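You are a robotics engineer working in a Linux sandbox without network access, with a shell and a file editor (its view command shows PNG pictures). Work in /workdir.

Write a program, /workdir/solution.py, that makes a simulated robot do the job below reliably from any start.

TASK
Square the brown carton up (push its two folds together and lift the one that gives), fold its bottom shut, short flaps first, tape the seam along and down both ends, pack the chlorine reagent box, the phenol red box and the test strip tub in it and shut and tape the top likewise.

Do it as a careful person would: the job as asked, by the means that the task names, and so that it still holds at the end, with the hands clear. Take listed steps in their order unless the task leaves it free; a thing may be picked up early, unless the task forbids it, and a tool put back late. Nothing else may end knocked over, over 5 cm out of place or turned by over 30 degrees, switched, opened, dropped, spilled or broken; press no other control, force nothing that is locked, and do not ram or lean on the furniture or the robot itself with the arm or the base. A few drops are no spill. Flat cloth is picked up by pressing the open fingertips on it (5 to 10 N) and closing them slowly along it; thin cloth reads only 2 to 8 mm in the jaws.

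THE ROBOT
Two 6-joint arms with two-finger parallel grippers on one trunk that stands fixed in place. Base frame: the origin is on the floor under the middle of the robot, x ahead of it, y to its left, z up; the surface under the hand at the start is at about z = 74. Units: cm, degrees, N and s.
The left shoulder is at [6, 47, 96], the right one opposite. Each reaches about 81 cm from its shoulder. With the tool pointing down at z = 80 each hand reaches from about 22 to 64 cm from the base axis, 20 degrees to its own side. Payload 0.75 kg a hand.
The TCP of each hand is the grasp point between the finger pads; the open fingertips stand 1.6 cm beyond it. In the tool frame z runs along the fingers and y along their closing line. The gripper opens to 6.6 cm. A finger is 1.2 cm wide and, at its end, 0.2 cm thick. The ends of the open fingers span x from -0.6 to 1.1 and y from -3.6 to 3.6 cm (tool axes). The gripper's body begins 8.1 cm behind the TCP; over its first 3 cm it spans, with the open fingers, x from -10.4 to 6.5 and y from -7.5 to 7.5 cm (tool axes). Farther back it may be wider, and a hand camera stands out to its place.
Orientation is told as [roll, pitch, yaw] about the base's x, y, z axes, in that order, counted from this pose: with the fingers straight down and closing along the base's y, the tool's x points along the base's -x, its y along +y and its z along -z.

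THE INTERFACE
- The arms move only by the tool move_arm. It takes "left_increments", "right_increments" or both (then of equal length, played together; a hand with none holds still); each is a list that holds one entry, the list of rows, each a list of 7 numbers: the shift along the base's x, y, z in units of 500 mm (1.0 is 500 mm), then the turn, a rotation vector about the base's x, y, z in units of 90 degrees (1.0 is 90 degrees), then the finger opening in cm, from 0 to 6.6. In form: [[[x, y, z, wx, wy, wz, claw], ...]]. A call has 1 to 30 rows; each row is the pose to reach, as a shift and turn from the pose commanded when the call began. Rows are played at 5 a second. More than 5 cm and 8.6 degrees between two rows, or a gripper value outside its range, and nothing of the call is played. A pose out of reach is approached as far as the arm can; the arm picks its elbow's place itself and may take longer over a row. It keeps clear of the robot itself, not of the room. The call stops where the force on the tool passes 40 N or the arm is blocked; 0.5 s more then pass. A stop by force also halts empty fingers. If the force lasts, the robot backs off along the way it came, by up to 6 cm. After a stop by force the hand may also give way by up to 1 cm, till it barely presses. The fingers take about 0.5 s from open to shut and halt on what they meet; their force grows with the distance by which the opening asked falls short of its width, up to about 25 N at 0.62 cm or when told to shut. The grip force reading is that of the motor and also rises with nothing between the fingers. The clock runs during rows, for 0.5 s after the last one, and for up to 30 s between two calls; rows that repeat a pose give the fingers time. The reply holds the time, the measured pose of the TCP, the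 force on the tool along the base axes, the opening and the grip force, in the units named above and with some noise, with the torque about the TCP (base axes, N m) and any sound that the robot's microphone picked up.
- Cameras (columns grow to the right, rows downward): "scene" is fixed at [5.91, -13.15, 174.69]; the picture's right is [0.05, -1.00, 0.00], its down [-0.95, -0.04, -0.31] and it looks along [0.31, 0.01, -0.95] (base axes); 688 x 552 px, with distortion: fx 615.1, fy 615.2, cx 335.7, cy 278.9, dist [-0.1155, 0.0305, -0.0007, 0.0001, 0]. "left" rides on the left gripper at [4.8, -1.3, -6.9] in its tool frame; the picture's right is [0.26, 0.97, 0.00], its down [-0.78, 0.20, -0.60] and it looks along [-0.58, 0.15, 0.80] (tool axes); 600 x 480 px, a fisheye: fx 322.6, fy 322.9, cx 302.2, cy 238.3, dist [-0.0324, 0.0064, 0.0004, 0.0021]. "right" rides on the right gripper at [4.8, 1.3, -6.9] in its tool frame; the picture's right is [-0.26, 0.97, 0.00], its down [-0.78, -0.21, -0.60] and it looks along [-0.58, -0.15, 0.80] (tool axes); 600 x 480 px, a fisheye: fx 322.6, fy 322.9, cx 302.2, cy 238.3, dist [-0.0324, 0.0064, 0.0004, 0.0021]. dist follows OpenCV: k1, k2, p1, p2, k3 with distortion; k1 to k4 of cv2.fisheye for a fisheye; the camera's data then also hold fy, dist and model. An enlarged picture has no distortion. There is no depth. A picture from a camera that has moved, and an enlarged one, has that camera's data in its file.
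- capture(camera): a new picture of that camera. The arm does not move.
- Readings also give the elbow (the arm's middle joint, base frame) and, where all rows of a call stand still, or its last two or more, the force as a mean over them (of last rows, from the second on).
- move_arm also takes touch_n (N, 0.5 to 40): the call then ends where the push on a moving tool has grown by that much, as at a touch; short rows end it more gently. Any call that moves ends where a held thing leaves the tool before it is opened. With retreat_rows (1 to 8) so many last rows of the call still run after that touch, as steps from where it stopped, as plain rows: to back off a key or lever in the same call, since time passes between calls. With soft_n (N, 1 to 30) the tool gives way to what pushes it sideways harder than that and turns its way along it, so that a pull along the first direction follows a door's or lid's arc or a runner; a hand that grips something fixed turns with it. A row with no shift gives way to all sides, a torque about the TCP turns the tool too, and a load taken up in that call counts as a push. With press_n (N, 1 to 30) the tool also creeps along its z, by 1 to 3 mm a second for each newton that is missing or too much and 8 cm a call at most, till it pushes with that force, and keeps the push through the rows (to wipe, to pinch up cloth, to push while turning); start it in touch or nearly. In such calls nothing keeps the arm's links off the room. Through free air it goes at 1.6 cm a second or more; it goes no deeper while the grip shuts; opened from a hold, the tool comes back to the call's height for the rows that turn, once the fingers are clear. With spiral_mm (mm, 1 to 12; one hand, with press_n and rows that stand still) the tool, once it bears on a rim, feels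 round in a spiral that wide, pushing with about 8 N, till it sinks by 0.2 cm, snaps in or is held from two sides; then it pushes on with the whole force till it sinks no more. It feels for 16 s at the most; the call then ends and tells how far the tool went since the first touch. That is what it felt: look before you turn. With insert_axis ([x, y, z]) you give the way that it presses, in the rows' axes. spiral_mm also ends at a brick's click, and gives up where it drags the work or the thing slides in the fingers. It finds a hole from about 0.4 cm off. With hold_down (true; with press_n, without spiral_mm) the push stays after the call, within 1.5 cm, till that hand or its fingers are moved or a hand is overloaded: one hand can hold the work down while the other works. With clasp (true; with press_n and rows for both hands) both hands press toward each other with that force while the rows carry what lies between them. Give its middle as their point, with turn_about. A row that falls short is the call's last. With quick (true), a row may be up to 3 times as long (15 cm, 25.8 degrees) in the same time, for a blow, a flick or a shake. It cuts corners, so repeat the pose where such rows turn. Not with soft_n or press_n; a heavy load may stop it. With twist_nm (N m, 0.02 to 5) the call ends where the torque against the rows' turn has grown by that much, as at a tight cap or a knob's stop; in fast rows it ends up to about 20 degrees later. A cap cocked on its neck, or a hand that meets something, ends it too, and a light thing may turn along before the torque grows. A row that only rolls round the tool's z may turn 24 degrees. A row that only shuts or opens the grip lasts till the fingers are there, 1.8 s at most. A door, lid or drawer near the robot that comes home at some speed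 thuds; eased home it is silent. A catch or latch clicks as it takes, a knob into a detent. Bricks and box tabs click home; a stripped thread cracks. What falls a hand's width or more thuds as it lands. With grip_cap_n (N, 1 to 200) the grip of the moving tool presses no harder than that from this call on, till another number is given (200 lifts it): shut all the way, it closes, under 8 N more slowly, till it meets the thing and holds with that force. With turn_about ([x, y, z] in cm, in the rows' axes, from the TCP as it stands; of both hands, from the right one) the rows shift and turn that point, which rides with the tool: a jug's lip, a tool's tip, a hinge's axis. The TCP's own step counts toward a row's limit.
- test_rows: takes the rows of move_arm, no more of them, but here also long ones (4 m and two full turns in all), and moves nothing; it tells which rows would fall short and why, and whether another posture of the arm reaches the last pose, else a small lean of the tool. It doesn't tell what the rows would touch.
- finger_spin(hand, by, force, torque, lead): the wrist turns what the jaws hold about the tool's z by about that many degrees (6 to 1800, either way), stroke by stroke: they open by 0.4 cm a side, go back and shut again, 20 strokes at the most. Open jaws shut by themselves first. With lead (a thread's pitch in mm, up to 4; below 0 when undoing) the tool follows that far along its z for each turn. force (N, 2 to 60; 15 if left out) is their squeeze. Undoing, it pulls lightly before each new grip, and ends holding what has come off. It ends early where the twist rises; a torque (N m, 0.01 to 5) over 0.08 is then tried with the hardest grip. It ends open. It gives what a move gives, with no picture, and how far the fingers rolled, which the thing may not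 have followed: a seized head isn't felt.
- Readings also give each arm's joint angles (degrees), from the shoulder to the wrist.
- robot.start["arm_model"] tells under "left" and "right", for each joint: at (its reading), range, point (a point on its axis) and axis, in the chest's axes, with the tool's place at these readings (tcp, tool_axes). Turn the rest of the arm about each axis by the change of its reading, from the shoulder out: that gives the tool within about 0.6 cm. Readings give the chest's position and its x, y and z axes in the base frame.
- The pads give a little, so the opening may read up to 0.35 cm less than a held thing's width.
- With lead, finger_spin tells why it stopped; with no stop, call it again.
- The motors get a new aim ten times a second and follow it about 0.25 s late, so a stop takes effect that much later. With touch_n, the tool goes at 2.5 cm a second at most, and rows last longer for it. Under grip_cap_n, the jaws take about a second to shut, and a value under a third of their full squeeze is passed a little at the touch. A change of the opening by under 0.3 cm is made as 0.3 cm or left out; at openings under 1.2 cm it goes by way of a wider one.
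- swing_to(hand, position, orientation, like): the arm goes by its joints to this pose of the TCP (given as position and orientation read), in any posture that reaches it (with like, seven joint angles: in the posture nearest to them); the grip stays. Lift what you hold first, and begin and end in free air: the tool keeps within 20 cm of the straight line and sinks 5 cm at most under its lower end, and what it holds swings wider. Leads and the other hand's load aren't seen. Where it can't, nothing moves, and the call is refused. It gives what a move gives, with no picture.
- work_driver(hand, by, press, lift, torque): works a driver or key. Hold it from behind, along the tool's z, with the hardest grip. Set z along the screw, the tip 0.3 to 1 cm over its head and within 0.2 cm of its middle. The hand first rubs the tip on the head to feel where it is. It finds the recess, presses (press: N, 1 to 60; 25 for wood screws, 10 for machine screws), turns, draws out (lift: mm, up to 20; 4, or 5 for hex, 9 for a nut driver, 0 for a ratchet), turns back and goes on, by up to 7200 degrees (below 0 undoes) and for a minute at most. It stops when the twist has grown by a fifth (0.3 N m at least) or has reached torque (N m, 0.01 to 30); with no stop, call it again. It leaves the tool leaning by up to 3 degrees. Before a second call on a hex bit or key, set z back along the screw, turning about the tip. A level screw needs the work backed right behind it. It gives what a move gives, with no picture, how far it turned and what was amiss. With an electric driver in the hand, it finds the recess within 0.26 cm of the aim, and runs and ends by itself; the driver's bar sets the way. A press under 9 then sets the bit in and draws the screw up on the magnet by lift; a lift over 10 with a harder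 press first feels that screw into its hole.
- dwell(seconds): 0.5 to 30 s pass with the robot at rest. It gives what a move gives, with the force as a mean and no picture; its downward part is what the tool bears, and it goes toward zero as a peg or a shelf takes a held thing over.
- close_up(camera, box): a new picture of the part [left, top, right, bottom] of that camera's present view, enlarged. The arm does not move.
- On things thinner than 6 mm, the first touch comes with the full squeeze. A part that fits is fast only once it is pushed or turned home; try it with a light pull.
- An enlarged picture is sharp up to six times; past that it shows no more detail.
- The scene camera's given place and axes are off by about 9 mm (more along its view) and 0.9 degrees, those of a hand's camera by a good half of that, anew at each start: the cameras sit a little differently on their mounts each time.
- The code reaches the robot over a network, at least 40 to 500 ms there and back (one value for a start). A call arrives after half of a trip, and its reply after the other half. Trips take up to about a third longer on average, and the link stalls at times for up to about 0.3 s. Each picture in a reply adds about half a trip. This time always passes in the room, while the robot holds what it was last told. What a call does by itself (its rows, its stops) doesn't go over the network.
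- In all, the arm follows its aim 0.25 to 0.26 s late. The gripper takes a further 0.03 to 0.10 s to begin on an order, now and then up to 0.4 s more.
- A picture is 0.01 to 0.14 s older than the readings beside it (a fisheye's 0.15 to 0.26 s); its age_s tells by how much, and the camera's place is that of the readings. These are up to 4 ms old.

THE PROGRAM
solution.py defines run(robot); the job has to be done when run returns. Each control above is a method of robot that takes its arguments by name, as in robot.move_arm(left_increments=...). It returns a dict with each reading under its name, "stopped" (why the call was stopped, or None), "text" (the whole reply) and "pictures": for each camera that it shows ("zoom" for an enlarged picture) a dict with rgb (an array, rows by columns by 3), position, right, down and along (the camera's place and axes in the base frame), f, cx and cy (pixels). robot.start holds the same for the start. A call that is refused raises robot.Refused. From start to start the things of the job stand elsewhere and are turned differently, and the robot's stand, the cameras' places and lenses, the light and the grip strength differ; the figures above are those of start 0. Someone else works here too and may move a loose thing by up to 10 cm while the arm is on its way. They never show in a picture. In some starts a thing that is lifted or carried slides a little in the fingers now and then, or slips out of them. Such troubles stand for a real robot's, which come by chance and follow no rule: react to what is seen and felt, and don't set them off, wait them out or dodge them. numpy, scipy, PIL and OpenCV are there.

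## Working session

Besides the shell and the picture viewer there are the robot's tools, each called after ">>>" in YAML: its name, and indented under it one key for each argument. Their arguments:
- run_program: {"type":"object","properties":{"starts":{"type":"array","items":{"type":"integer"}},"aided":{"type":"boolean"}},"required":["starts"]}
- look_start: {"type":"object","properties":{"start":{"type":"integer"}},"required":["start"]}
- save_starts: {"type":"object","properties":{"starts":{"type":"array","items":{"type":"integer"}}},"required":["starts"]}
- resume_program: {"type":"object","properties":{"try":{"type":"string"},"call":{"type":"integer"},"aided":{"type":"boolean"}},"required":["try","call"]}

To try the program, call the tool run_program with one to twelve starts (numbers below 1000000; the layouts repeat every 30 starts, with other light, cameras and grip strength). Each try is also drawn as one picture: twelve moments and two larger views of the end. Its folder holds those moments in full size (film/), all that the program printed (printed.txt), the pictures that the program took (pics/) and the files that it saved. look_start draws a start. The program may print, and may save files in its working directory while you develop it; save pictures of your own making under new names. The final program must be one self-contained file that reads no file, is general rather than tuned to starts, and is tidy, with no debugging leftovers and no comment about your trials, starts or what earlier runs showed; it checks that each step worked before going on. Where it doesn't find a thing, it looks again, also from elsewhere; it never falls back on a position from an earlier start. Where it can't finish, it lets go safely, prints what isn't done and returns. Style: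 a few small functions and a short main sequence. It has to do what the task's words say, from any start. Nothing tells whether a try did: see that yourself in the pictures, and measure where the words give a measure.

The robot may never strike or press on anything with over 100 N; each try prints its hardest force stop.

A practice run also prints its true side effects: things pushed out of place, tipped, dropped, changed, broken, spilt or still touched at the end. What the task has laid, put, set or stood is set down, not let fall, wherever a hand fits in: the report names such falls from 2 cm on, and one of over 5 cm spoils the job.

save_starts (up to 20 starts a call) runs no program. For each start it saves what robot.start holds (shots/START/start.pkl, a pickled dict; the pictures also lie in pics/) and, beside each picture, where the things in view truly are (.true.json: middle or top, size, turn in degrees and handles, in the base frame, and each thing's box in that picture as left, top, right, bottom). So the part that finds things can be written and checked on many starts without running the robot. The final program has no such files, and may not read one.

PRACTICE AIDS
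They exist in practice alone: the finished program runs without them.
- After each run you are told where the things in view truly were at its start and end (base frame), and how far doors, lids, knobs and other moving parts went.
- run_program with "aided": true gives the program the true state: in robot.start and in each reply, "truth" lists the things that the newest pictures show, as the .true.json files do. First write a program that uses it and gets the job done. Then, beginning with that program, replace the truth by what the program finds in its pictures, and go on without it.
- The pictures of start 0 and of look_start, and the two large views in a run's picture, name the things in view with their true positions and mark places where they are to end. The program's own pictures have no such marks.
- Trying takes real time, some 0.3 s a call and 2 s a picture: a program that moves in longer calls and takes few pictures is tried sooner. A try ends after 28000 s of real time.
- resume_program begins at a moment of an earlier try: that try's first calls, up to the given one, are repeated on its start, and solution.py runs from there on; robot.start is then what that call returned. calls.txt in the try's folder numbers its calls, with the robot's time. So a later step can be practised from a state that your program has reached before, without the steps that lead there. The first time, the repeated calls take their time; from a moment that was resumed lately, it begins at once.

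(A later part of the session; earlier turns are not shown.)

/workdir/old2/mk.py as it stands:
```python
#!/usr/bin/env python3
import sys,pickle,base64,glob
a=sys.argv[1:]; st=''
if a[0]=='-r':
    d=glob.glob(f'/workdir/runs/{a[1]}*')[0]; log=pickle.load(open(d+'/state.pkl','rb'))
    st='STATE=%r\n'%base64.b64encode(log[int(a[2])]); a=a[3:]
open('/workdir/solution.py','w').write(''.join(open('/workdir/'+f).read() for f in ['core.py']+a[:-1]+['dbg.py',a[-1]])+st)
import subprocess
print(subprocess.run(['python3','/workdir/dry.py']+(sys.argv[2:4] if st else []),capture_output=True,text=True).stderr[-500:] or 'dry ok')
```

```bash
cd /workdir; sed -n 1,400p job.py
```

```text
# ---------------------------------------------------------------- common moves

WORK = vec(40, -2, 84)
SHUT_TIP, LOWER_TIP = vec(0.2, 0, 1.6), vec(0.2, -3.4, 1.6)
BODY = box((-10.4, -7.5, -14), (6.5, 7.5, -8.1))  # of the gripper, in the tool's frame


def leaning(arm, angle):
    """The fingers down, closing along y and leaning towards the other arm."""
    return rot(X, -arm.side * angle) @ DOWN


def fits(arm, pose):
    """Whether the TCP can take this pose with the gripper clear of the table, the robot's base and the shoulder."""
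    x, y, z = point(pose, BODY).T
    apart = np.hypot(x - arm.shoulder[0], y - arm.shoulder[1])
    return arm.reaches(pose) and ((z > TABLE + 2) & ((x > 19.5) | (z > 84.2)) & (apart > 15)).all()


def aimed(arm, target, axes, distance):
    """The pose from which a hand's camera sees a target clear of the fingers."""
    sight = axes @ unit([-0.25, 0.08 * arm.side, 1])
    return target - sight * distance - axes @ vec(4.8, -1.3 * arm.side, -6.9), axes


def set_hand(arm, opening, tip=ZERO):
    arm.grip, arm.tip = opening, tip


def rise(rig, *arms, height=103):
    """Take the hands straight up, as far as they reach."""
    routes = {}
    for arm in arms:
        poses = [raised(arm.aim, lift) for lift in np.arange(0, height - arm.aim[0][2], 1)]
        routes[arm] = [arm.aim, *filter(arm.reaches, poses)][-1:]
    rig.move(routes, push=dict.fromkeys(arms, ZERO))


def withdraw(rig, *arms):
    """Take empty hands up and to the places from where they watch the work."""
    rise(rig, *arms)
    for arm in arms:
        set_hand(arm, OPEN)
    rig.swing({arm: aimed(arm, WORK, leaning(arm, 48), 46) for arm in arms}, hold=2)
    for arm in arms:
        arm.resync()


def watch(rig, thing):
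    withdraw(rig, *rig.arms)
    thing.find(rig.look(*rig.arms))


def hover(rig, thing, goals, height):
    """Bring the tips over their goals, make sure that the thing is still there, and lower them nearly."""
    rig.swing({arm: raised(goal, height) for arm, goal in goals.items()}, hold=2)
    if not thing.stayed(rig.look(*rig.free)):
        raise Trouble(f"the {thing.name} was moved")
    rig.move({arm: [raised(goal, 1.5)] for arm, goal in goals.items()}, hold=1)
    rig.settle(*goals)


def survey(rig, arm, place, leans, known=(), distance=38):
    """Pictures of a place on the table with the hand leaning forward and inward, the known things left out."""
    views = []
    for forward, inward in leans:
        pose = aimed(arm, vec(*place, TABLE), rot(Y, -forward) @ leaning(arm, inward), distance)
        if fits(arm, pose):
            rig.swing({arm: pose}, hold=2)
            views += rig.look(arm)
    for view, other in product(views, known):
        view.ignore(other)
    return views


def search(rig, arm, thing, places, known=()):
    """Look for a thing from one place after another, and then at it from all sides."""
    leans = [(0, 25), (0, 55), (35, 10), (0, -5)]
    for lean, place in product(leans, [thing.x[:2]] * int(thing.x[:2].any()) + places):
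        with suppress(Trouble):
            thing.find(survey(rig, arm, place, [lean], known))
            return thing.find(survey(rig, arm, thing.x[:2], leans, known), afresh=True)
    raise Trouble(f"the {thing.name} is nowhere to be seen")


# ---------------------------------------------------------------- getting ready

ARM_ERRORS = vec(*[0.35] * 6, 0.6, 0.6, 0.6, 2, 2, 2, 0.5, 0.5, 0.5)
FLAT_STEPS = vec(2, 2, 8, 0)
SIGHTS = [(0, 0, -110), (-20, 60, -110), (20, 60, -110), (35, 60, -110), (20, 30, -55), (-20, 60, -55),
          (0, 60, 55), (-20, 30, 55), (0, 0, 55), (-20, 60, 110), (20, 30, 110), (35, 30, 110)]
SLOTS = [vec(x, y) for y in (16, 26, 18, 24, 21) for x in (27, 54)]  # places that no work on the carton comes near
ITEM_AREA = [(42, 16), (34, 24), (50, 4), (50, 28), (34, 2)]


def park(rig, *arms):
    for arm in arms:
        set_hand(arm, OPEN)
    rig.swing({arm: (vec(30, 52 * arm.side, 104), leaning(arm, 20)) for arm in arms}, hold=2)


def calibrate(rig, carton):
    """Learn where the cameras and the joints' zeros truly are from pictures of the flat carton."""
    park(rig, *rig.arms)
    views = [view for y in (-30, -18, -6) for view in survey(rig, rig.right, (36, y), [(0, 25)], distance=46)]
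    carton.x = carton.guesses(views, FLAT_STEPS)[0]
    park(rig, rig.right)
    middle, views = point(carton.pose, carton.middle), []
    for arm in rig.arms:
        for forward, inward, roll in SIGHTS:
            axes = rot(Y, -forward) @ leaning(arm, inward) @ rot(Z, roll * arm.side)
            poses = [aimed(arm, middle, axes, distance) for distance in (30, 38, 46, 56)]
            for pose in [pose for pose in poses if pose[0][0] > 26 and pose[0][2] > 89 and fits(arm, pose)][:1]:
                rig.swing({arm: pose}, hold=2)
                views += rig.look(arm)
        park(rig, arm)

    def shape(x):
        rig.left.errors, rig.right.errors = np.split(x[3:], 2)
        return lying_shape([*x[:3], 2])

    for twist in (0, 20, -20, 40, -40):
        _, guess = climb(views, carton.model, vec(*carton.x[:2], carton.x[2] + twist, 2), FLAT_STEPS)
        x, support = fit(views, Model(shape, (CARD,), 0), np.r_[guess[:3], np.zeros(30)],
                         np.r_[5, 5, 8, ARM_ERRORS, ARM_ERRORS], (50, 40, 30, 30, 20, 20, 12, 12, 8, 5, 3, 3))
        shape(x if support > 0.7 else 0 * x)
        if support > 0.7:
            carton.x = vec(*x[:3], 2)
            return
    raise Trouble("the pictures of the carton do not agree")


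def reach_for(rig, arm, item, hold):
    """Bring the open fingers round an item; hold is the TCP's pose in the item's frame."""
    set_hand(arm, OPEN)
    rig.swing({arm: backed(item.at(*hold), 12)}, hold=2)
    if item.find(rig.look(arm)) > 2:
        raise Trouble(f"the {item.name} was moved")
    rig.go(arm, backed(item.at(*hold), 5), hold=1)
    rig.settle(arm)
    rig.go(arm, item.at(*hold), speed=1.5, hold=1)


def grip(rig, arm, item):
    rig.clench(arm, 0, item.squeeze)
    check_held(arm, item)


def has(arm, item):
    return arm.grip == 0 and abs(arm.width - item.width) < 0.8


def check_held(arm, item):
    if not has(arm, item):
        raise Trouble(f"the {item.name} is not in the hand")


@contextmanager
def holding(rig, arm, item, hold):
    """Pick an item up for some work. Where that fails, put it back."""
    reach_for(rig, arm, item, hold)
    grip(rig, arm, item)
    try:
        yield
    except Trouble:
        if has(arm, item):
            rise(rig, arm)
            rig.swing({arm: raised(item.at(*hold), 16)}, speed=3)
            put(rig, arm, item, hold, item.pose)
        raise


def put(rig, arm, item, hold, place):
    """Lower the item in the hand onto its place and let go."""
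    pose = within(place, *hold)
    rig.go(arm, raised(pose, 2), hold=1)
    rig.settle(arm)
    check_held(arm, item)
    rig.go(arm, pose, speed=1, hold=1)
    rig.clench(arm, min(OPEN, item.width + 1.6))
    item.x = vec(*place[0][:2], heading(place[1][:, 0]))


def ways_to_move(arm, item, spots, things):
    """The grips, most upright first, that take an item to one of the free spots, and its pose there."""
    outward, room = unit((item.pose[0] - arm.shoulder) * (1, 1, 0)), vec(item.length / 2 + 1, 4.6)
    free = [spot for spot in spots if all(thing.clears(spot, room) for thing in things if thing is not item)]
    if item.round:
        item.x[2] = heading(outward)
    yaws = arm.side * vec(-30, -60, -90) if item.round else (0, 180)
    for tilt, flip, spot, yaw in product(range(0, 56, 5), (0, 180), free, yaws):
        lean = rot(np.cross(outward, Z) @ item.pose[1], tilt)
        hold, place = (Z * (item.height - 0.4), lean @ rot(Z, flip) @ DOWN), on_table(*spot, yaw)
        ends = item.at(*hold), within(place, *hold)
        if abs(arm.solve(ends[1])[5]) < 120 and all(
                fits(arm, pose) and arm.reaches(raised(pose, 6), backed(pose, 12)) for pose in ends):
            yield arm, item, hold, place


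def clear_table(rig, carton, items):
    """Set the items aside, each in a slot and lengthwise. What the left hand cannot reach, the right one passes."""
    for item in items:
        search(rig, rig.left, item, ITEM_AREA, [carton])
    for _ in range(7):
        loose, things = [item for item in items if not item.stowed()], [carton, *items]
        if not loose:
            return
        ways = chain(*[ways_to_move(rig.left, item, SLOTS, things) for item in loose],
                     *[ways_to_move(rig.right, item, item.x[:2] + vec((-8, 8), (-3, 9), (-11, 3)), things)
                       for item in loose])
        for arm, item, hold, place in islice(ways, 1):
            park(rig, rig.left if arm is rig.right else rig.right)
            with holding(rig, arm, item, hold):
                rig.shift(arm, Z * 6)
                rig.swing({arm: raised(within(place, *hold), 6)}, speed=3)
                put(rig, arm, item, hold, place)
            set_hand(arm, OPEN)
            rig.go(arm, backed(arm.aim, 12), hold=2)
            item.find(rig.look(arm))
    raise Trouble("the items cannot be set aside")


def slide(rig, carton, spots, stations):
    """Press fingertips on these spots of the flat carton and lead it through the stations."""
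    for arm in spots:
        set_hand(arm, 0, SHUT_TIP)
    hover(rig, carton, {arm: carton.at((*spot, 0.8), DOWN) for arm, spot in spots.items()}, 8)
    for arm in spots:
        rig.bear(arm, -Z * 6, 3)
    rig.move({arm: [within(on_table(*x), (*spot, arm.aim[0][2] - TABLE), DOWN) for x in stations]
              for arm, spot in spots.items()}, speed=1.2, hold=2)


def drag(rig, carton):
    """Slide the flat carton to where both hands can work on it. At first only the right one may reach it."""
    goal = vec(44.2, -1, -2)
    for _ in range(6):
        watch(rig, carton)
        x = carton.x[:3]
        if (np.abs(goal - x) < (1.1, 2, 5)).all():
            return
        end = goal + np.clip(goal - x, (-0.3, -0.8, -2), (0.3, 0.8, 2))  # the fingers trail
        stations = (end[0], min(x[1], end[1]), end[2]), end
        if rig.left.reaches(*[within(on_table(*place), (-4, 9, 11), DOWN) for place in (x, *stations)]):
            slide(rig, carton, {rig.left: (-4, 9), rig.right: (0, -14)}, stations)
        else:
            slide(rig, carton, {rig.right: (0, -6.5)}, [x + Y * max(3, -6 - x[1])])
    raise Trouble("the carton does not slide into place")


# ---------------------------------------------------------------- squaring up

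def loosen(rig, carton):
    """Pin the lower layer and lift the right fold, so that the carton no longer lies dead flat."""
    left, right = rig.arms
    for arm in rig.arms:
        set_hand(arm, OPEN, LOWER_TIP)
    hover(rig, carton, {left: carton.at((-13.8, 4, 0), rot(Y, -35) @ rot(Z, -90) @ DOWN),
                        right: carton.at((-8.5, -28, 0), leaning(right, 42))}, 10)
    across, along, _ = carton.pose[1].T
    for arm in rig.arms:
        rig.bear(arm, -Z * 3, 3)
        rig.shift(arm, Z * (0.6 if arm is left else 0.2), push=ZERO, hold=1)
        rig.settle(arm)
    rig.shift(left, across * 2, speed=0.5, hold=1)
    rig.bear(left, -Z * 6, 2)
    rig.shift(right, along * 3.5, speed=0.7, hold=1)
    start, axes = right.aim
    arc = [(start + (along * (1 - cos(angle)) + Z * sin(angle)) * 15, axes) for angle in (0, 10, 20, 30)]
    rig.go(right, *arc, speed=1, hold=10)
    rig.go(right, *arc[::-1], (start - along * 4.5 + Z * 0.3, axes), speed=1.5)
    rig.shift(left, Z * 1.2 - across * 0.6, Z * 6 - across, push=ZERO)


def stop_left_fold(rig, carton, ready):
    """Set the left fingers against the left fold, and bring the right ones to the pose that is given."""
    set_hand(rig.left, 0, SHUT_TIP)
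    hover(rig, carton, {rig.left: carton.at((0, 11.9, 0), leaning(rig.left, 45)), rig.right: raised(ready, -1.5)}, 8)
    rig.bear(rig.left, -Z * 3, 3)


def clear_left_fold(rig, carton):
    rig.shift(rig.left, carton.pose[1] @ (0, 2, 3), carton.pose[1] @ (0, 12, 14), push=ZERO)


def push_folds(rig, carton):
    """Push the two folds together, and lift the right one as it gives."""
    def finger(angle, out=0):
        place = vec(0, -9.7 - out - 15.2 * cos(angle), max(0.9, 15.2 * sin(angle) - 1.2))
        return carton.at(place, DOWN)

    set_hand(rig.right, 0, SHUT_TIP)
    stop_left_fold(rig, carton, finger(carton.x[3], 3))
    rig.go(rig.right, *map(finger, np.linspace(carton.x[3], 80, 12)), speed=0.8, hold=1)
    rig.wait(4)
    rig.go(rig.right, *[finger(angle, out) for angle, out in ((70, 0.5), (55, 1.5), (45, 3), (45, 8))], speed=1.5)
    clear_left_fold(rig, carton)
    carton.x[3] = 45


def overbend(rig, carton, farthest):
    """Take the right fold between the fingers and lead it past square, for it springs back."""
    def corner(angle, radius):
        place = vec(0, -10.5 - radius * cos(angle), 0.35 + radius * sin(angle))
        return carton.at(place, leaning(right, 90 - max(42, angle / 2 + 5)))

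    right, first = rig.right, min(carton.x[3], 88)
    set_hand(right, 2.4)
    stop_left_fold(rig, carton, backed(corner(first, 15.6), 4))
    rig.go(right, *[corner(angle, 15.4) for angle in np.linspace(first, 88, 7)], corner(88, 15), speed=1)
    clear_left_fold(rig, carton)
    rig.go(right, *[corner(angle, 15.2) for angle in np.linspace(95, farthest, 6)], speed=1, hold=1)
    rig.wait(5)
    rig.go(right, *[corner(angle, 15.8) for angle in np.linspace(farthest, 85, 6)], speed=1.5)
    rig.go(right, backed(right.aim, 5))
    carton.x[3] = 88


def square(rig, carton):
    farthest = 128
    for _ in range(9):
        watch(rig, carton)
        if carton.x[3] > 86:
            return
        if carton.x[3] < 5.5:
            drag(rig, carton)
            loosen(rig, carton)
        elif carton.x[3] < 28:
            push_folds(rig, carton)
        else:
            overbend(rig, carton, farthest)
            farthest = min(farthest + 5, 135)
    raise Trouble("the carton does not stay square")


# ---------------------------------------------------------------- turning the carton

ON_FLAPS, ON_BOTTOM = 17.7, 10.5  # the heights of the upper hinges
ACROSS, ALONG, TURNED = vec(39, 0, 0), vec(36.5, -7, 80), vec(37, -2, -90)  # the places where it is worked on


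def roll(rig, carton, half, force, start, end):
    """Clasp the carton between the fingertips of both hands, lift it, roll it about y and set it down.

    start and end hold the point between the hands, the yaw, the roll and the tilt of the fingers.
    The tilt is small, for else the fingers' slippery shells touch the carton and not their pads.
    """
    def hand(arm, x, y, z, yaw, angle, tilt, out=0):
        axes = rot(Y, angle) @ np.column_stack([-Z, X * arm.side, -Y * arm.side]) @ rot(Y, tilt)
        return within((vec(x, y, z), rot(Z, yaw)), Y * arm.side * (half + out), axes)

    def check_clasp():
        if (rig.right.error - rig.left.error)[1] > force / 7:
            raise Trouble("the carton is not between the hands")

    for arm in rig.arms:
        set_hand(arm, 0, SHUT_TIP)
    rig.swing({arm: raised(hand(arm, *start, 9), 10) for arm in rig.arms})
    hover(rig, carton, {arm: hand(arm, *start, 9) for arm in rig.arms}, 1.5)
    rig.both(hand, [(*start, 3), (*start, 0.8)], speed=1.5)
    rig.both(hand, [start], push={arm: -Y * arm.side * force for arm in rig.arms}, hold=2)
    check_clasp()
    aloft = np.linspace(start, end, 13)
    aloft[:, 2] = TABLE + 19.5
    rig.both(hand, aloft[:1], speed=0.8)
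    check_clasp()
    rig.both(hand, aloft[1:], speed=1.5)
    check_clasp()
    rig.both(hand, [end], speed=0.8, hold=2)
    rig.both(hand, [(*end, 1)], push=dict.fromkeys(rig.arms, ZERO))
    rig.both(hand, [(*end, 5)], speed=1.5)


def stand(rig, carton):
    """Stand the lying carton on its top flaps."""
    watch(rig, carton)
    if not carton.hinge:
        middle = point(carton.pose, (-3.6, 0.1 - 7.85 * cos(carton.x[3]), 7.85))
        roll(rig, carton, 11.35, 5, (*middle, carton.x[2], 0, 8), (*ACROSS[:2], TABLE + 16.1, 0, 90, 0))
        carton.stands(*ACROSS, ON_FLAPS)


def turn_over(rig, carton):
    """Stand the carton on its taped bottom."""
    watch(rig, carton)
    start = (*carton.x[:2], TABLE + 11.4, wrap(carton.x[2], 90), 180, -5)
    roll(rig, carton, 7.85, 8, start, (*TURNED[:2], TABLE + 6.7, 0, 0, 8))
    carton.stands(*TURNED, ON_BOTTOM)


def swivel(rig, carton, goal):
    """Take the carton by a long flap and bring it round to the goal."""
    for _ in range(4):
        watch(rig, carton)
        if (np.abs(carton.x[:3] - goal) < (1.2, 1.5, 4)).all():
            return
        arm = rig.left if carton.x[2] + goal[2] < -10 else rig.right
        hold = vec(-WIDTH / 2, 0, carton.hinge + FLAP - 1.7), leaning(arm, 12) @ rot(Z, -90 * arm.side)
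```

```bash
cd /workdir; sed -n 400,730p job.py; cat main.py
```

```text
        hold = vec(-WIDTH / 2, 0, carton.hinge + FLAP - 1.7), leaning(arm, 12) @ rot(Z, -90 * arm.side)
        set_hand(arm, 5)
        hover(rig, carton, {arm: carton.at(*hold)}, 5.5)
        rig.go(arm, carton.at(*hold), speed=1.5)
        rig.clench(arm, 0, 15)
        way = [within(on_table(*x), *hold) for x in np.linspace(carton.x[:3], goal, 7)]
        rig.go(arm, *[raised(pose, 0.6) for pose in way], way[-1], speed=1.5, hold=2)
        rig.clench(arm, 5)
        carton.x[:3] = goal
    raise Trouble("the carton does not turn into place")


# ---------------------------------------------------------------- folding

def true_up(rig, carton):
    """Push the sharp corners of the standing carton together, for a skewed one jams its flaps."""
    def finger(arm, out):
        across = arm.side * np.sign(carton.x[3] - 90) * 5.5
        return carton.facing((across, arm.side * (11.2 + out), -2), leaning(arm, 55))

    for _ in range(4):
        if abs(carton.x[3] - 90) < 5:
            return
        for arm in rig.arms:
            set_hand(arm, 0, SHUT_TIP)
        hover(rig, carton, {arm: finger(arm, 4.5) for arm in rig.arms}, 10)
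        rig.both(finger, [(3,), (0,)], speed=0.5, hold=2)
        rig.both(finger, [(4.5,)])
        watch(rig, carton)
    raise Trouble("the carton does not stay square")


def fold_short_flaps(rig, carton):
    """Bend both short flaps far down into the carton and hold them there, so that they come to rest level."""
    def finger(arm, inward, height):
        axes = leaning(arm, 5) @ rot(Z, -45 * arm.side)
        return carton.facing((0, arm.side * (LENGTH / 2 - inward), height - 0.4), axes)

    for _ in range(3):
        swivel(rig, carton, ACROSS)
        if min(carton.x[4:6]) > 55:
            return
        true_up(rig, carton)
        for arm in rig.arms:
            set_hand(arm, 0, SHUT_TIP)
        hover(rig, carton, {arm: finger(arm, -2.5, 4) for arm in rig.arms}, 10)
        arc = [(4 * sin(angle), 4 * cos(angle)) for angle in range(-30, 121, 15)]
        rig.both(finger, [*arc, (2.6, -3.8), (2.2, -4.4)], speed=1, hold=1)
        rig.wait(25)
        rig.both(finger, [(3.5, -3), (3, 4), (0, 10)], speed=1.5)
        carton.x[4:6] = 88
    raise Trouble("the short flaps do not stay down")


def fold_long_flaps(rig, carton):
    """Bend the long flaps down one after the other, each against the other hand, and hold them there."""
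    def finger(arm, *places):
        inward, height = places[arm is rig.left]
        return carton.facing((0, arm.side * (7.85 - inward), 0.2 + height), leaning(arm, 45))

    arc = [(0.3, 4.6), (1.5, 4.5), (3, 4.3), (4.3, 3.8), (5, 2.8), (5, 1.5), (4.7, 0.2)]
    brace = [0.3, 1, 1.7, 2, 1.7, 1, 0.3]
    swivel(rig, carton, ALONG)
    for _ in range(3):
        if min(carton.x[6:]) > 30:
            return
        for arm in rig.arms:
            set_hand(arm, OPEN, vec(0.2, -3.3 * arm.side, 1.6))
        start = (-2.5, 4.6), (-2.5, 3)
        hover(rig, carton, {arm: finger(arm, *start) for arm in rig.arms}, 10)
        rig.both(finger, [start, *[(place, (more, 3)) for place, more in zip(arc, brace)],
                          *[((4.7 + more, 0.2), place) for place, more in zip(arc, brace)]], speed=0.7, hold=1)
        rig.wait(25)
        rig.both(finger, [(place, place) for place in ((3.5, 2), (2, 5), (-4, 9))], speed=1.5)
        carton.x[6:] = 48
        watch(rig, carton)
    raise Trouble("the long flaps do not stay down")


# ---------------------------------------------------------------- taping

GUN_AREA = [(40, -52), (46, -62), (34, -42)]
GRASP, ROLLER = vec(-5, -1.75, 2.4), vec(13.75, -4.65, 3)  # in the gun's frame
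UPRIGHT = np.column_stack([-Z, X, -Y])  # the gun's axes at work
FLIPPED = rot(Z, 180) @ DOWN  # the hand's axes on the gun, its camera towards the nose
CARRY = vec(38, -50, 101)
# The gun pivots between the pads. The hand's pitch to it when the handle rests on the gripper, and at work:
RESTING, WORKING = 50, 42
CREEP = 4  # how far that pitch grows when the roller is pressed on the far wall
HOLDING = 17  # the force with which the left hand holds the carton down
ROLLER_TIP = (ROLLER - GRASP) @ rot(Y, -WORKING) @ FLIPPED


def roller(carton, place, lean, pitch=WORKING):
    """The pose of the right hand's tip that puts the gun's roller at this place of the carton."""
    axes = rot(Y, -pitch) @ FLIPPED
    return within(carton.facing(place, rot(Y, -lean) @ UPRIGHT), GRASP - ROLLER + axes @ ROLLER_TIP, axes)


def carried(arm, pose):
    """The pose at the carrying place for which the wrist is turned as for this one."""
    return CARRY, rot(Z, heading(CARRY - arm.shoulder) - heading(pose[0] - arm.shoulder)) @ pose[1]


def take_gun(rig, gun):
    """Take the gun by the front of its handle, at a height that is felt from the table."""
    arm = rig.right
    search(rig, arm, gun, GUN_AREA)
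    set_hand(arm, OPEN)
    holds = [(GRASP - X * 1.5, rot(Z, twist) @ FLIPPED) for twist in (0, 4, -4, 8, -8, 12, -12)]
    reach_for(rig, arm, gun, max(holds, key=lambda hold: abs(arm.solve(gun.at(*hold))[5]) < 168))
    rig.bear(arm, -Z * 3, 3)
    rig.shift(arm, Z * 0.9, gun.pose[1][:, 0] * 2.5, push=ZERO, speed=1.5, hold=1)
    rig.settle(arm)
    grip(rig, arm, gun)
    gun.home = gun.home or arm.pose
    arm.load, arm.load_at = Z * 4.4, vec(5, -2.5, 4)


def over_home(home, ahead, height, lean=0):
    """The hand's pose ahead of the one in which the gun lies on the table and above it, leaning back."""
    return within(home, (ahead, 0, -height), rot(Y, lean))


def lift_gun(rig, gun):
    arm, start = rig.right, rig.right.aim
    rig.go(arm, over_home(start, 1, 6), over_home(start, 2, 20, 20), speed=1.5)
    rig.swing({arm: carried(arm, start)}, speed=2.5)
    check_held(arm, gun)


def return_gun(rig, gun):
    """Lay the gun down where it was taken. Its nose comes down first."""
    arm = rig.right
    rise(rig, *rig.arms, height=98)
    arm.tip = ZERO
    rig.swing({arm: (CARRY, DOWN)}, speed=2.5)
    rig.swing({arm: carried(arm, gun.home)}, speed=2.5)
    rig.swing({arm: over_home(gun.home, 1, 18, 20)}, speed=2.5)
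    rig.go(arm, over_home(gun.home, 2, 10, 20), over_home(gun.home, 0, 5, 10), speed=0.8)
    arm.load = ZERO
    rig.go(arm, over_home(gun.home, -1.5, 1.5), over_home(gun.home, -1.5, 0), speed=0.8, hold=2)
    check_held(arm, gun)
    rig.clench(arm, OPEN)
    gun.home = None
    rig.go(arm, backed(arm.aim, 12), hold=2)


def hold_shut(rig, carton):
    """Press the long flaps down at the near end, a finger of the left hand on each."""
    def fingers(height):
        return carton.facing((-8, 0, height), rot(Y, -20) @ rot(Z, 180) @ DOWN)

    arm = rig.left
    set_hand(arm, OPEN, SHUT_TIP)
    hover(rig, carton, {arm: fingers(5)}, 3)
    for arm.grip, height in ((OPEN, 4), (5.6, 3), (4.8, 1.8), (4.8, 0.8)):
        rig.go(arm, fingers(height), speed=0.6)
    rig.bear(arm, -Z * HOLDING, 3)
    carton.x[6:] = 90


def set_gun(rig, carton):
    """With the gun's plate against the carton's side, turn the hand to its working pitch."""
    arm = rig.right
    rig.swing({arm: (CARRY, DOWN)}, speed=2.5)
    set_hand(arm, 0, ROLLER_TIP)
    rig.swing({arm: roller(carton, (1, -20, -1), 5, RESTING + 8)}, speed=2.5)
    rig.go(arm, roller(carton, (1, -12, -3), 5, RESTING), speed=2, hold=1)
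    rig.settle(arm)
    rig.clench(arm, 0, 10)
    rig.go(arm, roller(carton, (1, -10.6, -3), 5, WORKING - CREEP), speed=1, hold=2)
    rig.clench(arm, 0)
    rig.go(arm, roller(carton, (3, -13, -3), 5), roller(carton, (14.5, -13, -4), 9),
           roller(carton, (14.5, 0, -5), 9), speed=1.5, hold=1)
    rig.settle(arm)


def tape_end(rig, carton, end, start, finish):
    """Roll tape over the far (1) or the near (-1) end wall; start and finish are the roller's height and lean."""
    def wall(off, height, lean):
        return roller(carton, (end * (12.7 + off), 0, height), lean)

    (left, right), out = rig.arms, carton.facing(ZERO, np.eye(3))[1][:, 0] * end
    for force in (7.5, 8.5, 9):
        rips, depth = rig.rips, force * (0.28 if end > 0 else 0.1)  # the gun gives in the fingers
        rig.go(right, wall(1, *start), speed=1, hold=1)
        rig.move({right: [wall(-depth, *start)], left: [left.aim]},
                 push={right: -out * force, left: out * 3 - Z * HOLDING}, speed=0.5, hold=2)
        rig.go(right, wall(-depth, *finish), speed=0.4, hold=1)
        rig.move({right: [wall(0.3, *finish)], left: [left.aim]}, push={right: ZERO, left: -Z * HOLDING}, speed=0.5)
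        if rig.rips > rips:
            return
    raise Trouble("the tape does not stick to the end wall")


def tape_seam(rig, carton):
    """Roll the tape on along the seam, the left hand making way. Gives the roller's height there."""
    def seam(along, height, lean=11):
        return roller(carton, (along, 0, height), lean)

    def finger(*place):
        return carton.facing(place, leaning(left, 45) @ rot(Z, 135))

    (left, right), rips = rig.arms, rig.rips
    rig.go(right, seam(12.8, 2.6, 9), seam(11.6, 3.7), seam(9.2, 3.7), speed=0.6, hold=1)
    rig.bear(right, -Z * 8, 4)
    top = right.aim[0][2] - TABLE - carton.hinge
    rig.go(right, seam(1, top), speed=0.4, hold=1)
    rig.go(left, raised(left.aim, 3), finger(-8, 12, 5), push=ZERO)
    rig.go(right, seam(-10.8, top), speed=0.4, hold=1)
    if rig.rips < rips + 5:
        raise Trouble("the tape does not stick to the seam")
    left.grip = 0
    rig.go(left, finger(5, 12, 5), finger(5, 3.5, 3), finger(5, 3.5, 1), speed=2)
    rig.bear(left, -Z * HOLDING, 3)
    rig.go(right, seam(-11, top + 0.6), push=ZERO, speed=0.5)
    rig.go(right, seam(-11.5, top + 0.8, 50), seam(-13.3, top, 55), speed=1.2)
    return top


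def lay_strip(rig, carton, gun):
    """Lay one strip up the far end, along the seam and down the near end."""
    left, right = rig.arms
    lift_gun(rig, gun)
    hold_shut(rig, carton)
    set_gun(rig, carton)
    check_held(right, gun)
    tape_end(rig, carton, 1, (-5, -2), (0, 5))
    top = tape_seam(rig, carton)
    tape_end(rig, carton, -1, (top - 3.7, 57), (top - 6.6, 57))
    rig.go(right, roller(carton, (-14.5, 0, 0), 50), roller(carton, (-14.5, 0, 4), 45),
           roller(carton, (-8, -18, 6), 15), speed=2)
    rig.shift(left, Z * 4, Y * 10 + Z * 3, push=ZERO)


def tape(rig, carton, gun):
    watch(rig, carton)
    take_gun(rig, gun)
    try:
        lay_strip(rig, carton, gun)
    finally:
        if has(rig.right, gun):
            return_gun(rig, gun)
        rig.right.load = ZERO
    if gun.home:
        raise Trouble("the tape gun is not back in its place")
    watch(rig, carton)
    if min(carton.x[6:]) < 80:
        raise Trouble("the tape does not hold the flaps down")


# ---------------------------------------------------------------- packing

FLOOR = 0.75  # of the carton, over the table
SLANT = rot(Y, -26) @ DOWN  # at this lean the gripper fits between the long flaps


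def filled(rig, carton):
    """Look into the carton. Gives the area, in square cm, that is not bare card."""
    arm = rig.left
    rig.swing({arm: aimed(arm, vec(*carton.x[:2] - (1, 0), TABLE + 4), rot(Y, 10) @ leaning(arm, 12), 27)}, hold=2)
    view, = rig.look(arm)
    inside = np.stack(np.meshgrid(np.arange(-7, 7, 0.5), np.arange(-10.5, 10.5, 0.5), 4), -1)[:, :, 0]
    return np.sum(sample(view.score((CARD,)), view.project(point(carton.pose, inside))) < -0.02) / 4


def lower_in(rig, carton, item, stations):
    """Lower the item in the hand into the carton at the first of these places along it, and go on to the others.

    The gripper is nearly as long as the carton, so the item in the hand has to shove another to the end.
    """
    def inside(along, height, across=2.5):
        return carton.facing((along, -across, FLOOR + height - carton.hinge), rot(Z, -90) @ SLANT)

    arm = rig.left
    rig.shift(arm, Z * 20)
    rig.swing({arm: inside(0, 22.5, 3.3)}, speed=3, hold=1)
    check_held(arm, item)
    rig.settle(arm)
    rig.go(arm, inside(0, 9.5, 3.3), inside(stations[0], 8.5), speed=1.5, hold=1)
    rig.settle(arm)
    rig.go(arm, *[inside(along, 5) for along in stations], inside(stations[-1], max(item.height + 0.3, 3.7)),
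           speed=0.8, hold=2)
    rig.clench(arm, item.width + 1)
    rig.go(arm, inside(stations[-1], 7), inside(0, 9.5, 3.3), inside(0, 21, 3.3), speed=2)


def pack(rig, carton, items, stations):
    """Pack the first of these items."""
    item = items[0]
    for _ in range(3):
        swivel(rig, carton, TURNED)
        area = filled(rig, carton)
        if area > carton.filled + 8:
            carton.filled = area
            return
        clear_table(rig, carton, items)
        item.x[2] *= not item.round
        spot = vec(max(0, item.length / 2 - 3.2), 0, item.height)
        holds = [(rot(Z, flip) @ spot, rot(Z, flip) @ SLANT) for flip in (0, 180)]
        with holding(rig, rig.left, item, min(holds, key=lambda hold: abs(backed(item.at(*hold), 10)[0][0] - 41))):
            lower_in(rig, carton, item, stations)
    raise Trouble(f"the {item.name} is not in the carton")


def work(rig, carton, items, gun):
    return [("find the carton", calibrate, carton),
            ("set the items aside", clear_table, carton, items),
            ("slide the carton into place", drag, carton),
            ("square the carton up", square, carton),
            ("stand the carton bottom up", stand, carton),
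            ("fold the short bottom flaps", fold_short_flaps, carton),
            ("fold the long bottom flaps", fold_long_flaps, carton),
            ("tape the bottom", tape, carton, gun),
            ("turn the carton over", turn_over, carton),
            ("pack the chlorine reagent box", pack, carton, items, [-3]),
            ("pack the phenol red box", pack, carton, items[1:], [3, -3.4, 3.3]),
            ("pack the test strip tub", pack, carton, items[2:], [-2.4, -1.9]),
            ("fold the short top flaps", fold_short_flaps, carton),
            ("fold the long top flaps", fold_long_flaps, carton),
            ("tape the top", tape, carton, gun)]


def recover(rig):
    """Let go and get clear."""
    for arm in rig.arms:
        with suppress(Trouble):
            rig.clench(arm, OPEN)
            rig.go(arm, backed(arm.aim, 2.5), push=ZERO)
    with suppress(Trouble):
        withdraw(rig, *rig.arms)


def attempt(rig, step, *things):
    """Do a step, and begin it anew where it fails."""
    for remaining in (3, 2, 1, 0):
        try:
            return step(rig, *things)
        except Trouble:
            recover(rig)
            if not remaining:
                raise


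def run(robot):
    rig = Rig(robot)
    steps = work(rig, Carton(), contents(), Gun())
    for i, (_, step, *things) in enumerate(steps):
        try:
            attempt(rig, step, *things)
        except (Trouble, robot.Refused) as trouble:
            print(f"Stopped, because {trouble}. Not done:", "; ".join(name for name, *_ in steps[i:]))
            return
```

```bash
cd /workdir; cat dbg.py mk.py x1.py lg tr_ ms; cat ed.py; ls
```

```text
# ---- dev harness
import pickle, base64, time, traceback, sys
from PIL import Image
np.set_printoptions(precision=2,suppress=True,linewidth=200)
class D: known={}; fresh=set(); base=0; calls=0; log={}; last=None; t=0; finds=0; heard=[]; shots=0
LOG=sys.stdout if 'dry' in __import__('os').getcwd() else open('log.txt','w')
def say(*a): print(f'[{D.base+D.calls}]',' '.join(' '.join(str(x) for x in a).split()).replace('[ ','[').replace('. ',' ').replace('.]',']').replace(' ]',']'),file=LOG,flush=True)
class Spy:
    def __init__(s,r): s.r=r; s.start=r.start; s.Refused=r.Refused; s.see(r.start)
    def see(s,r):
        if 'truth' in r: D.known.update({t['name']:t for t in r['truth']}); D.fresh={t['name'] for t in r['truth']}
        if 'left_position' in r: D.last={k:v for k,v in r.items() if k!='pictures'}
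        h=[l[7:] for l in r.get('text','').split('\n') if l.startswith('heard')]; D.heard+=h
        if r.get('stopped'): say('STOP',r['stopped'][:130])
        elif ' short' in r.get('text',''): say('TEXT',[l[:200] for l in r['text'].split('\n') if 'short' in l])
    def __getattr__(s,n):
        def f(**k):
            r=getattr(s.r,n)(**k); D.calls+=1
            if D.calls>globals().get('CAP',1e9): say('CAP'); raise SystemExit
            s.see(r); return r
        return f
def flaps():
    fl={}
    for n,t in D.known.items():
        n=n.split()
        if n[0]=='brown' and 'now' in t:
            k=''.join(w[0] for w in n[2:]); fl['W' if k[1]=='w' else k[:2]]=180-t['now'] if k=='bw' else t['now']
    return ' '.join(f'{k}={v:.0f}' for k,v in sorted(fl.items()) if abs(v)>0.7)
def true_x(th):
    t=D.known.get({'carton':'brown carton','tape gun':'blue tape gun'}.get(th.name,th.name))
    if not t: return None
    if th.name!='carton': return vec(*t['centre'][:2],t['yaw'])
    if len(th.x)==4: return vec(*t['centre'][:2],t['yaw']+90)
    l,r=(D.known.get(f'brown carton {s} wall') for s in ('left','right'))
    if l and r:
        l,r=vec(*l['centre']),vec(*r['centre']); return vec(*(l+r)[:2]/2,th.x[2]+wrap(heading(l-r)-90-th.x[2],180))
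def line(tag='',*arms):
    o=tag
    for a in arms: o+=f" {a.name[0].upper()}{a.pose[0].round(1)} e{a.error.round(1)} F{np.round(D.last[a.name+'_force'])}"+(f" w{a.width}" if a.grip<6.6 else '')
    t=D.known.get('brown carton'); h=D.heard[:]; D.heard.clear()
    say(o,f"C{t['centre']} y{t['yaw']:.0f} t{t['tilt']}" if t else '',flaps(),h or '')
def keep(file,views,**k):
    pickle.dump(dict(views=[(dict(v.lens,rgb=cv2.imencode('.jpg',v.lens['rgb'],[1,95])[1]),v.arm.name,v.q,v.arm.errors) for v in views],whites={v.arm.name:v.arm.whites[:15] for v in views},known=D.known,**k),open(file+'.pkl','wb'))
_fit=fit
def fit(*a,**k):
    x,D.support=_fit(*a,**k)
    D.fitx=x; D.best=max(getattr(D,'best',0),D.support)
    if len(x)>20: say('calib',D.support.round(2),len(a[0]),'L',x[3:18].round(1),'R',x[18:].round(1)); keep('calib',a[0])
    return x,D.support
_find=Thing.find
def find(th,views,*a,**k):
    x0=th.x.copy(); n=f'f{D.base+D.calls:04d}'; keep(n,views,name=th.name,x=x0,hinge=getattr(th,'hinge',None)); D.best=0
    try: r=_find(th,views,*a,**k)
    except Trouble: say('NOT FOUND',th.name,round(float(D.best),2),true_x(th)); raise
    t=true_x(th); d='?' if t is None else np.r_[th.x[:2]-t[:2],0 if 'tub' in th.name else wrap(th.x[2]-t[2])].round(1)
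    if th.name=='carton' and t is not None: D.gauge=vec(*d[:2],0)
    say('find',th.name[:6],''.join(v.arm.name[0] for v in views),th.x.round(1),'err',d,f's{D.best:.2f} moved {r:.1f}',flaps() if th.name=='carton' else '',*[h for h in D.heard if '=' in h]); D.heard[:]=[h for h in D.heard if '=' not in h]; return r
Thing.find=find
_stayed=Thing.stayed
def stayed(th,views):
    keep(f'f{D.base+D.calls:04d}',views,name=th.name,x=th.x,hinge=getattr(th,'hinge',None)); r=_stayed(th,views)
    if not r or D.support<0.7: say('stayed',r,round(float(D.support),2),(D.fitx-th.x).round(1))
    return r
Thing.stayed=stayed
_recover=recover
def recover(rig):
    e=sys.exc_info()[1]; say('TROUBLE',e,[f.name for f in traceback.extract_tb(e.__traceback__)][1:4] if e else ''); line('',*rig.arms)
    if globals().get('STRICT'): raise SystemExit
    _recover(rig)
_play=Rig.play
def play(rig,tracks,*a,**k):
    for arm,rows in tracks.items():
        for q in rows:
            if (q<JOINT_RANGE[:,0]-3).any() or (q>JOINT_RANGE[:,1]+3).any(): say('RANGE',arm.name,q.round(0),[f.name for f in traceback.extract_stack()][-5:-1]); break
    _play(rig,tracks,*a,**k); st=traceback.extract_stack(); fs=[f for f in st if f.name in TRACE]
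    if fs and 'brown carton' in D.known and not any(f.name in ('withdraw','swing','settle','rise') for f in st):
        f=fs[-1]; c=D.things[0]; t=true_x(c); P=c.pose; o=f'{f.name[:6]}:{(f.line or "")[4:22]}|'
        for arm in tracks: o+=f" {arm.name[0].upper()}{((arm.pose[0]-P[0])@P[1]).round(2)} e{(arm.error@P[1]).round(1)} F{np.round(D.last[arm.name+'_force'])}"+(f" w{arm.width}" if arm.grip<6.6 else '')
        h=D.heard[:]; D.heard.clear(); tt=D.known['brown carton']
        say(o,'C',np.r_[((vec(*t[:2],74)-P[0])@P[1])[:2],wrap(t[2]-c.x[2])].round(1) if t is not None else '',f"z{tt['centre'][2]} t{tt['tilt']}",flaps(),h or '')
Rig.play=play; TRACE=()
def snap(rig,c,name=None,at=None,half=90):
    v=rig.look(c)[0]; p=v.lens
    if at is not None:
        u,w=v.project(vec(*at)); H,W=p['rgb'].shape[:2]; hv=half*H/W; u=np.clip(u,half,W-half); w=np.clip(w,hv,H-hv)
        p=rig.robot.close_up(camera=c.name,box=[int(u-half),int(w-hv),int(u+half),int(w+hv)])['pictures']['zoom']
    if name is None: name=f'a{D.shots:02d}'; D.shots+=1
    Image.fromarray(p['rgb']).save(name+'.png'); keep(name,[v]); return v
def mark(rig,things,tag):
    st=([{k:v for k,v in o.__dict__.items() if k not in('model','robot','stand','left','right','arms')} for o in (rig.left,rig.right,rig,*things)],D.known,D.base+D.calls,D.last)
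    D.log[tag]=pickle.dumps(st); pickle.dump(D.log,open('state.pkl','wb'))
def run(robot):
    st=pickle.loads(base64.b64decode(STATE)) if 'STATE' in globals() else None
    if st and 'left_position' not in robot.start: robot.start=dict(st[3],**robot.start)
    robot=Spy(robot); rig=Rig(robot); carton,items,gun=Carton(),contents(),Gun(); things=[carton,*items,gun]
    if st:
        for o,d in zip((rig.left,rig.right,rig,*things),[d for d in st[0] if set(d)!={'errors'}]): o.__dict__.update(d)
        D.known,D.base=st[1],st[2]
        if len(carton.x)==7: carton.x=np.insert(carton.x,3,88); carton.spread=np.r_[carton.spread,12]
        if len(carton.x)>4: carton.model=standing(carton.hinge)
    D.rig,D.things=rig,things
    steps=work(rig,carton,items,gun)
    try:
        for i,(name,step,*args) in enumerate(steps):
            if i<FIRST: continue
            mark(rig,things,i); say(f'== {i} {name} t={D.last["clock"]:.0f}')
            if i>LAST: break
            attempt(rig,step,*args)
        else: mark(rig,things,len(steps)); say(f'== end t={D.last["clock"]:.0f}')
        if 'extra' in globals(): extra(rig,carton,items,gun)
    except Trouble as e: say('GAVE UP',e)
    except SystemExit: pass
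    except Exception:
        if LOG is sys.stdout: raise
        say('CRASH',traceback.format_exc()[-900:]); print('crash')
def scene(rig,tag=None):
    p=rig.robot.capture(camera='scene')['pictures']['scene']
    Image.fromarray(p['rgb']).save(f's{D.shots:02d}.png'); D.shots+=1
    if tag is not None: line(tag,*rig.arms)
def gtrue(rig,tag=''):
    """hold parameters from the truth"""
    arm=rig.right; g=D.known['blue tape gun']; p,R=arm.pose_at(arm.q); off=getattr(D,'gauge',ZERO)
    c=R.T@(vec(*g['centre'])+off-p); h=R.T@(vec(*g['handles'][0])+off-p)
    F=D.things[0].facing(ZERO,np.eye(3)); d=unit(c-h); n=unit(np.cross(d,Y)); n=n if n[2]<0 else -n
    x=rot(n,-11)@d; y=np.cross(n,x); G=np.column_stack([x,y,n]); tcp=vec(0,0,2.9)-G.T@c
    say(tag,f"p{np.degrees(np.arcsin(G[2,0])):.0f} k{-np.degrees(np.arcsin(G[1,0])):.0f}",(tcp-GRASP).round(1),'ro',((p+R@(c+G@(ROLLER-Z*2.9))-F[0])@F[1]).round(1),f"w{arm.width}",'' if 'blue tape gun' in D.fresh else 'STALE',D.heard[:] or ''); D.heard.clear()
    return tcp,G.T
_filled=filled
def filled(rig,carton):
    a=_filled(rig,carton); t=true_x(carton); o=''
    if t is not None:
        T=on_table(*t[:2],wrap(t[2],90))
        for it in D.things[1:4]:
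            k=D.known[it.name]; p=(vec(*k['centre'])-T[0])@T[1]
            if norm(p[:2])<13: o+=f" {it.name[:2]}{p.round(1)}y{wrap(k['yaw']-t[2],180):.0f}t{k['tilt']}"
    say('filled',a,o); return a
_bear=Rig.bear
def bear(rig,arm,force,most):
    _bear(rig,arm,force,most); f=traceback.extract_stack()[-2].name
    if f in('take_gun','loosen','stop_left_fold','drag'): D.heard.append(f'{f[:4]}{arm.name[0]}={arm.pose[0][2]-74:.2f}')
Rig.bear=bear
#!/usr/bin/env python3
"""mk.py [-r TRY STEP] [-l LAST] [-s] [extra.py]"""
import sys,pickle,base64,glob,subprocess
a=sys.argv[1:]; tail='FIRST,LAST=0,99\n'; first=0; last=99; st=''; ex=''; dry=[]
while a:
    k=a.pop(0)
    if k=='-r':
        d=glob.glob(f'/workdir/runs/{a.pop(0)}*')[0]; tag=a.pop(0); tag=int(tag) if tag.isdigit() else tag; b=pickle.load(open(d+'/state.pkl','rb'))[tag]
        first=tag if isinstance(tag,int) else 99; st+='STATE=%r\n'%base64.b64encode(b); print('resume',d.split('/')[-1],'call',pickle.loads(b)[2]); dry=[d.split('start')[-1]]
    elif k=='-l': last=int(a.pop(0))
    elif k=='-t': st+='TRACE=%r\n'%a.pop(0).split(',')
    elif k=='-c': st+='CAP=%d\n'%int(a.pop(0))
    elif k=='-s': st+='STRICT=1\n'
    else: ex+=open(k).read()
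src=''.join(open('/workdir/'+f).read() for f in ('core.py','see.py','job.py','main.py','dbg.py'))+ex+f'FIRST,LAST={first},{last}\n'+st
open('/workdir/solution.py','w').write(src)
r=subprocess.run(['python3','/workdir/dry.py']+dry,capture_output=True,text=True); print(r.stdout[-1500:],r.stderr[-1200:])
_pl=Rig.play
def pl(rig,tracks,*a,**k):
    _pl(rig,tracks,*a,**k); st=traceback.extract_stack()
    fs=[f for f in st if f.name in ('tape_end','tape_seam','set_gun','take_gun','lay_strip','lift_gun','return_gun')]
    if fs and not any(f.name in('settle','search','bear','recover','reach_for') for f in st) and 'blue tape gun' in D.known and rig.right in tracks and D.things[0].hinge:
        c=D.things[0]; F=c.facing(ZERO,np.eye(3)); o=f'{(fs[-1].line or "")[4:30]}|'; arm=rig.right
        o+=f" {((arm.pose[0]-F[0])@F[1]).round(1)} e{(arm.error@F[1]).round(1)}"
        gtrue(rig,o+f" T{D.last['right_ft_torque'][1]} F{norm(vec(*D.last['right_force'])):.0f} C{(true_x(c)-c.x[:3]+getattr(D,'gauge',0)).round(1)}")
    fs=[f for f in st if f.name=='lower_in']
    if fs and not any(f.name in('settle','search','pick','swivel') for f in st) and 'brown carton' in D.known:
        c=D.things[0]; F=c.facing(ZERO,np.eye(3)); arm=rig.left; t=true_x(c); T=on_table(*t[:2],wrap(t[2],90))
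        o=f'{(fs[-1].line or "")[4:26]}| {((arm.pose[0]-F[0])@F[1]+Z*c.hinge).round(1)} e{(arm.error@F[1]).round(1)} F{np.round(D.last["left_force"])} w{arm.width} C{(t-c.x[:3]).round(1)}'
        for it in D.things[1:4]:
            k=D.known[it.name]; p=(vec(*k['centre'])-T[0])@T[1]
            if norm(p[:2])<13: o+=f" {it.name[:2]}{p.round(1)}y{wrap(k['yaw']-t[2],180):.0f}t{k['tilt']}"
        say(o,flaps().replace('bb=90','').replace('fb=90','').replace('lb=90','').replace('rb=90',''),D.heard[:] or ''); D.heard.clear()


Rig.play=pl
#!/bin/bash
# lg RUN [from-step] [n]
for d in runs/$1*; do echo "#### $d"; grep -v '|' $d/log.txt | cut -c1-150 | awk -v s="== ${2:-2} " 'index($0,s){p=1} p||/TROUB|NOT|stayed|STOP|TEXT/' | head -${3:-36}; done
#!/bin/bash
# tr_ RUN from to
awk -F'[][]' -v a=$2 -v b=$3 '$2>=a && $2<=b' runs/$1*/log.txt | cut -c1-${4:-170}
#!/usr/bin/env python3
"""ms RUN glob [cols] [crop l,t,r,b] [size]"""
import sys,glob
from PIL import Image
a=sys.argv; fs=sorted(glob.glob(f'/workdir/runs/{a[1]}*/{a[2]}.png')); cols=int(a[3]) if len(a)>3 else 4
ims=[Image.open(f).convert('RGB') for f in fs]
if len(a)>4 and a[4]!='-': ims=[im.crop(tuple(map(int,a[4].split(',')))) for im in ims]
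w=int(a[5]) if len(a)>5 else 1280//cols; h=w*ims[0].size[1]//ims[0].size[0]
W=Image.new('RGB',(w*min(cols,len(ims)),h*((len(ims)+cols-1)//cols)))
for i,im in enumerate(ims): W.paste(im.resize((w,h),Image.LANCZOS),(i%cols*w,i//cols*h))
W.save('/workdir/v/m.jpg',quality=90); print(len(ims))
def sub(f,a,b):
    s=open('/workdir/'+f).read(); assert s.count(a)==1,(f,a,s.count(a)); open('/workdir/'+f,'w').write(s.replace(a,b))
def cut(f,a,b,new):
    """replace from the start of a up to (not including) b"""
    s=open('/workdir/'+f).read(); assert s.count(a)==1,(f,a,s.count(a)); i=s.index(a); j=s.index(b,i+1) if b else len(s); open('/workdir/'+f,'w').write(s[:i]+new+s[j:])
an20.py
an21.py
an22.py
an23.py
an24.py
an25.py
an26.py
an27.py
an28.py
an29.py
an30.py
an31.py
an32.py
an33.py
an34.py
an35.py
an36.py
an37.py
an40.py
an41.py
an42.py
an43.py
an44.py
an45.py
core.py
dbg.py
dev.py
dry.py
dry_extra.py
e1.py
ed.py
job.py
kin.py
lg
lib.py
main.py
mk.py
mk.sh
mont.py
ms
off.py
old
old2
pics
reg.py
runs
see.py
shots
solution.py
start0
tab.py
tr_
v
x.py
x1.py
x10.py
x2.py
x3.py
x4.py
x5.py
x6.py
x7.py
x8.py
x9.py
```

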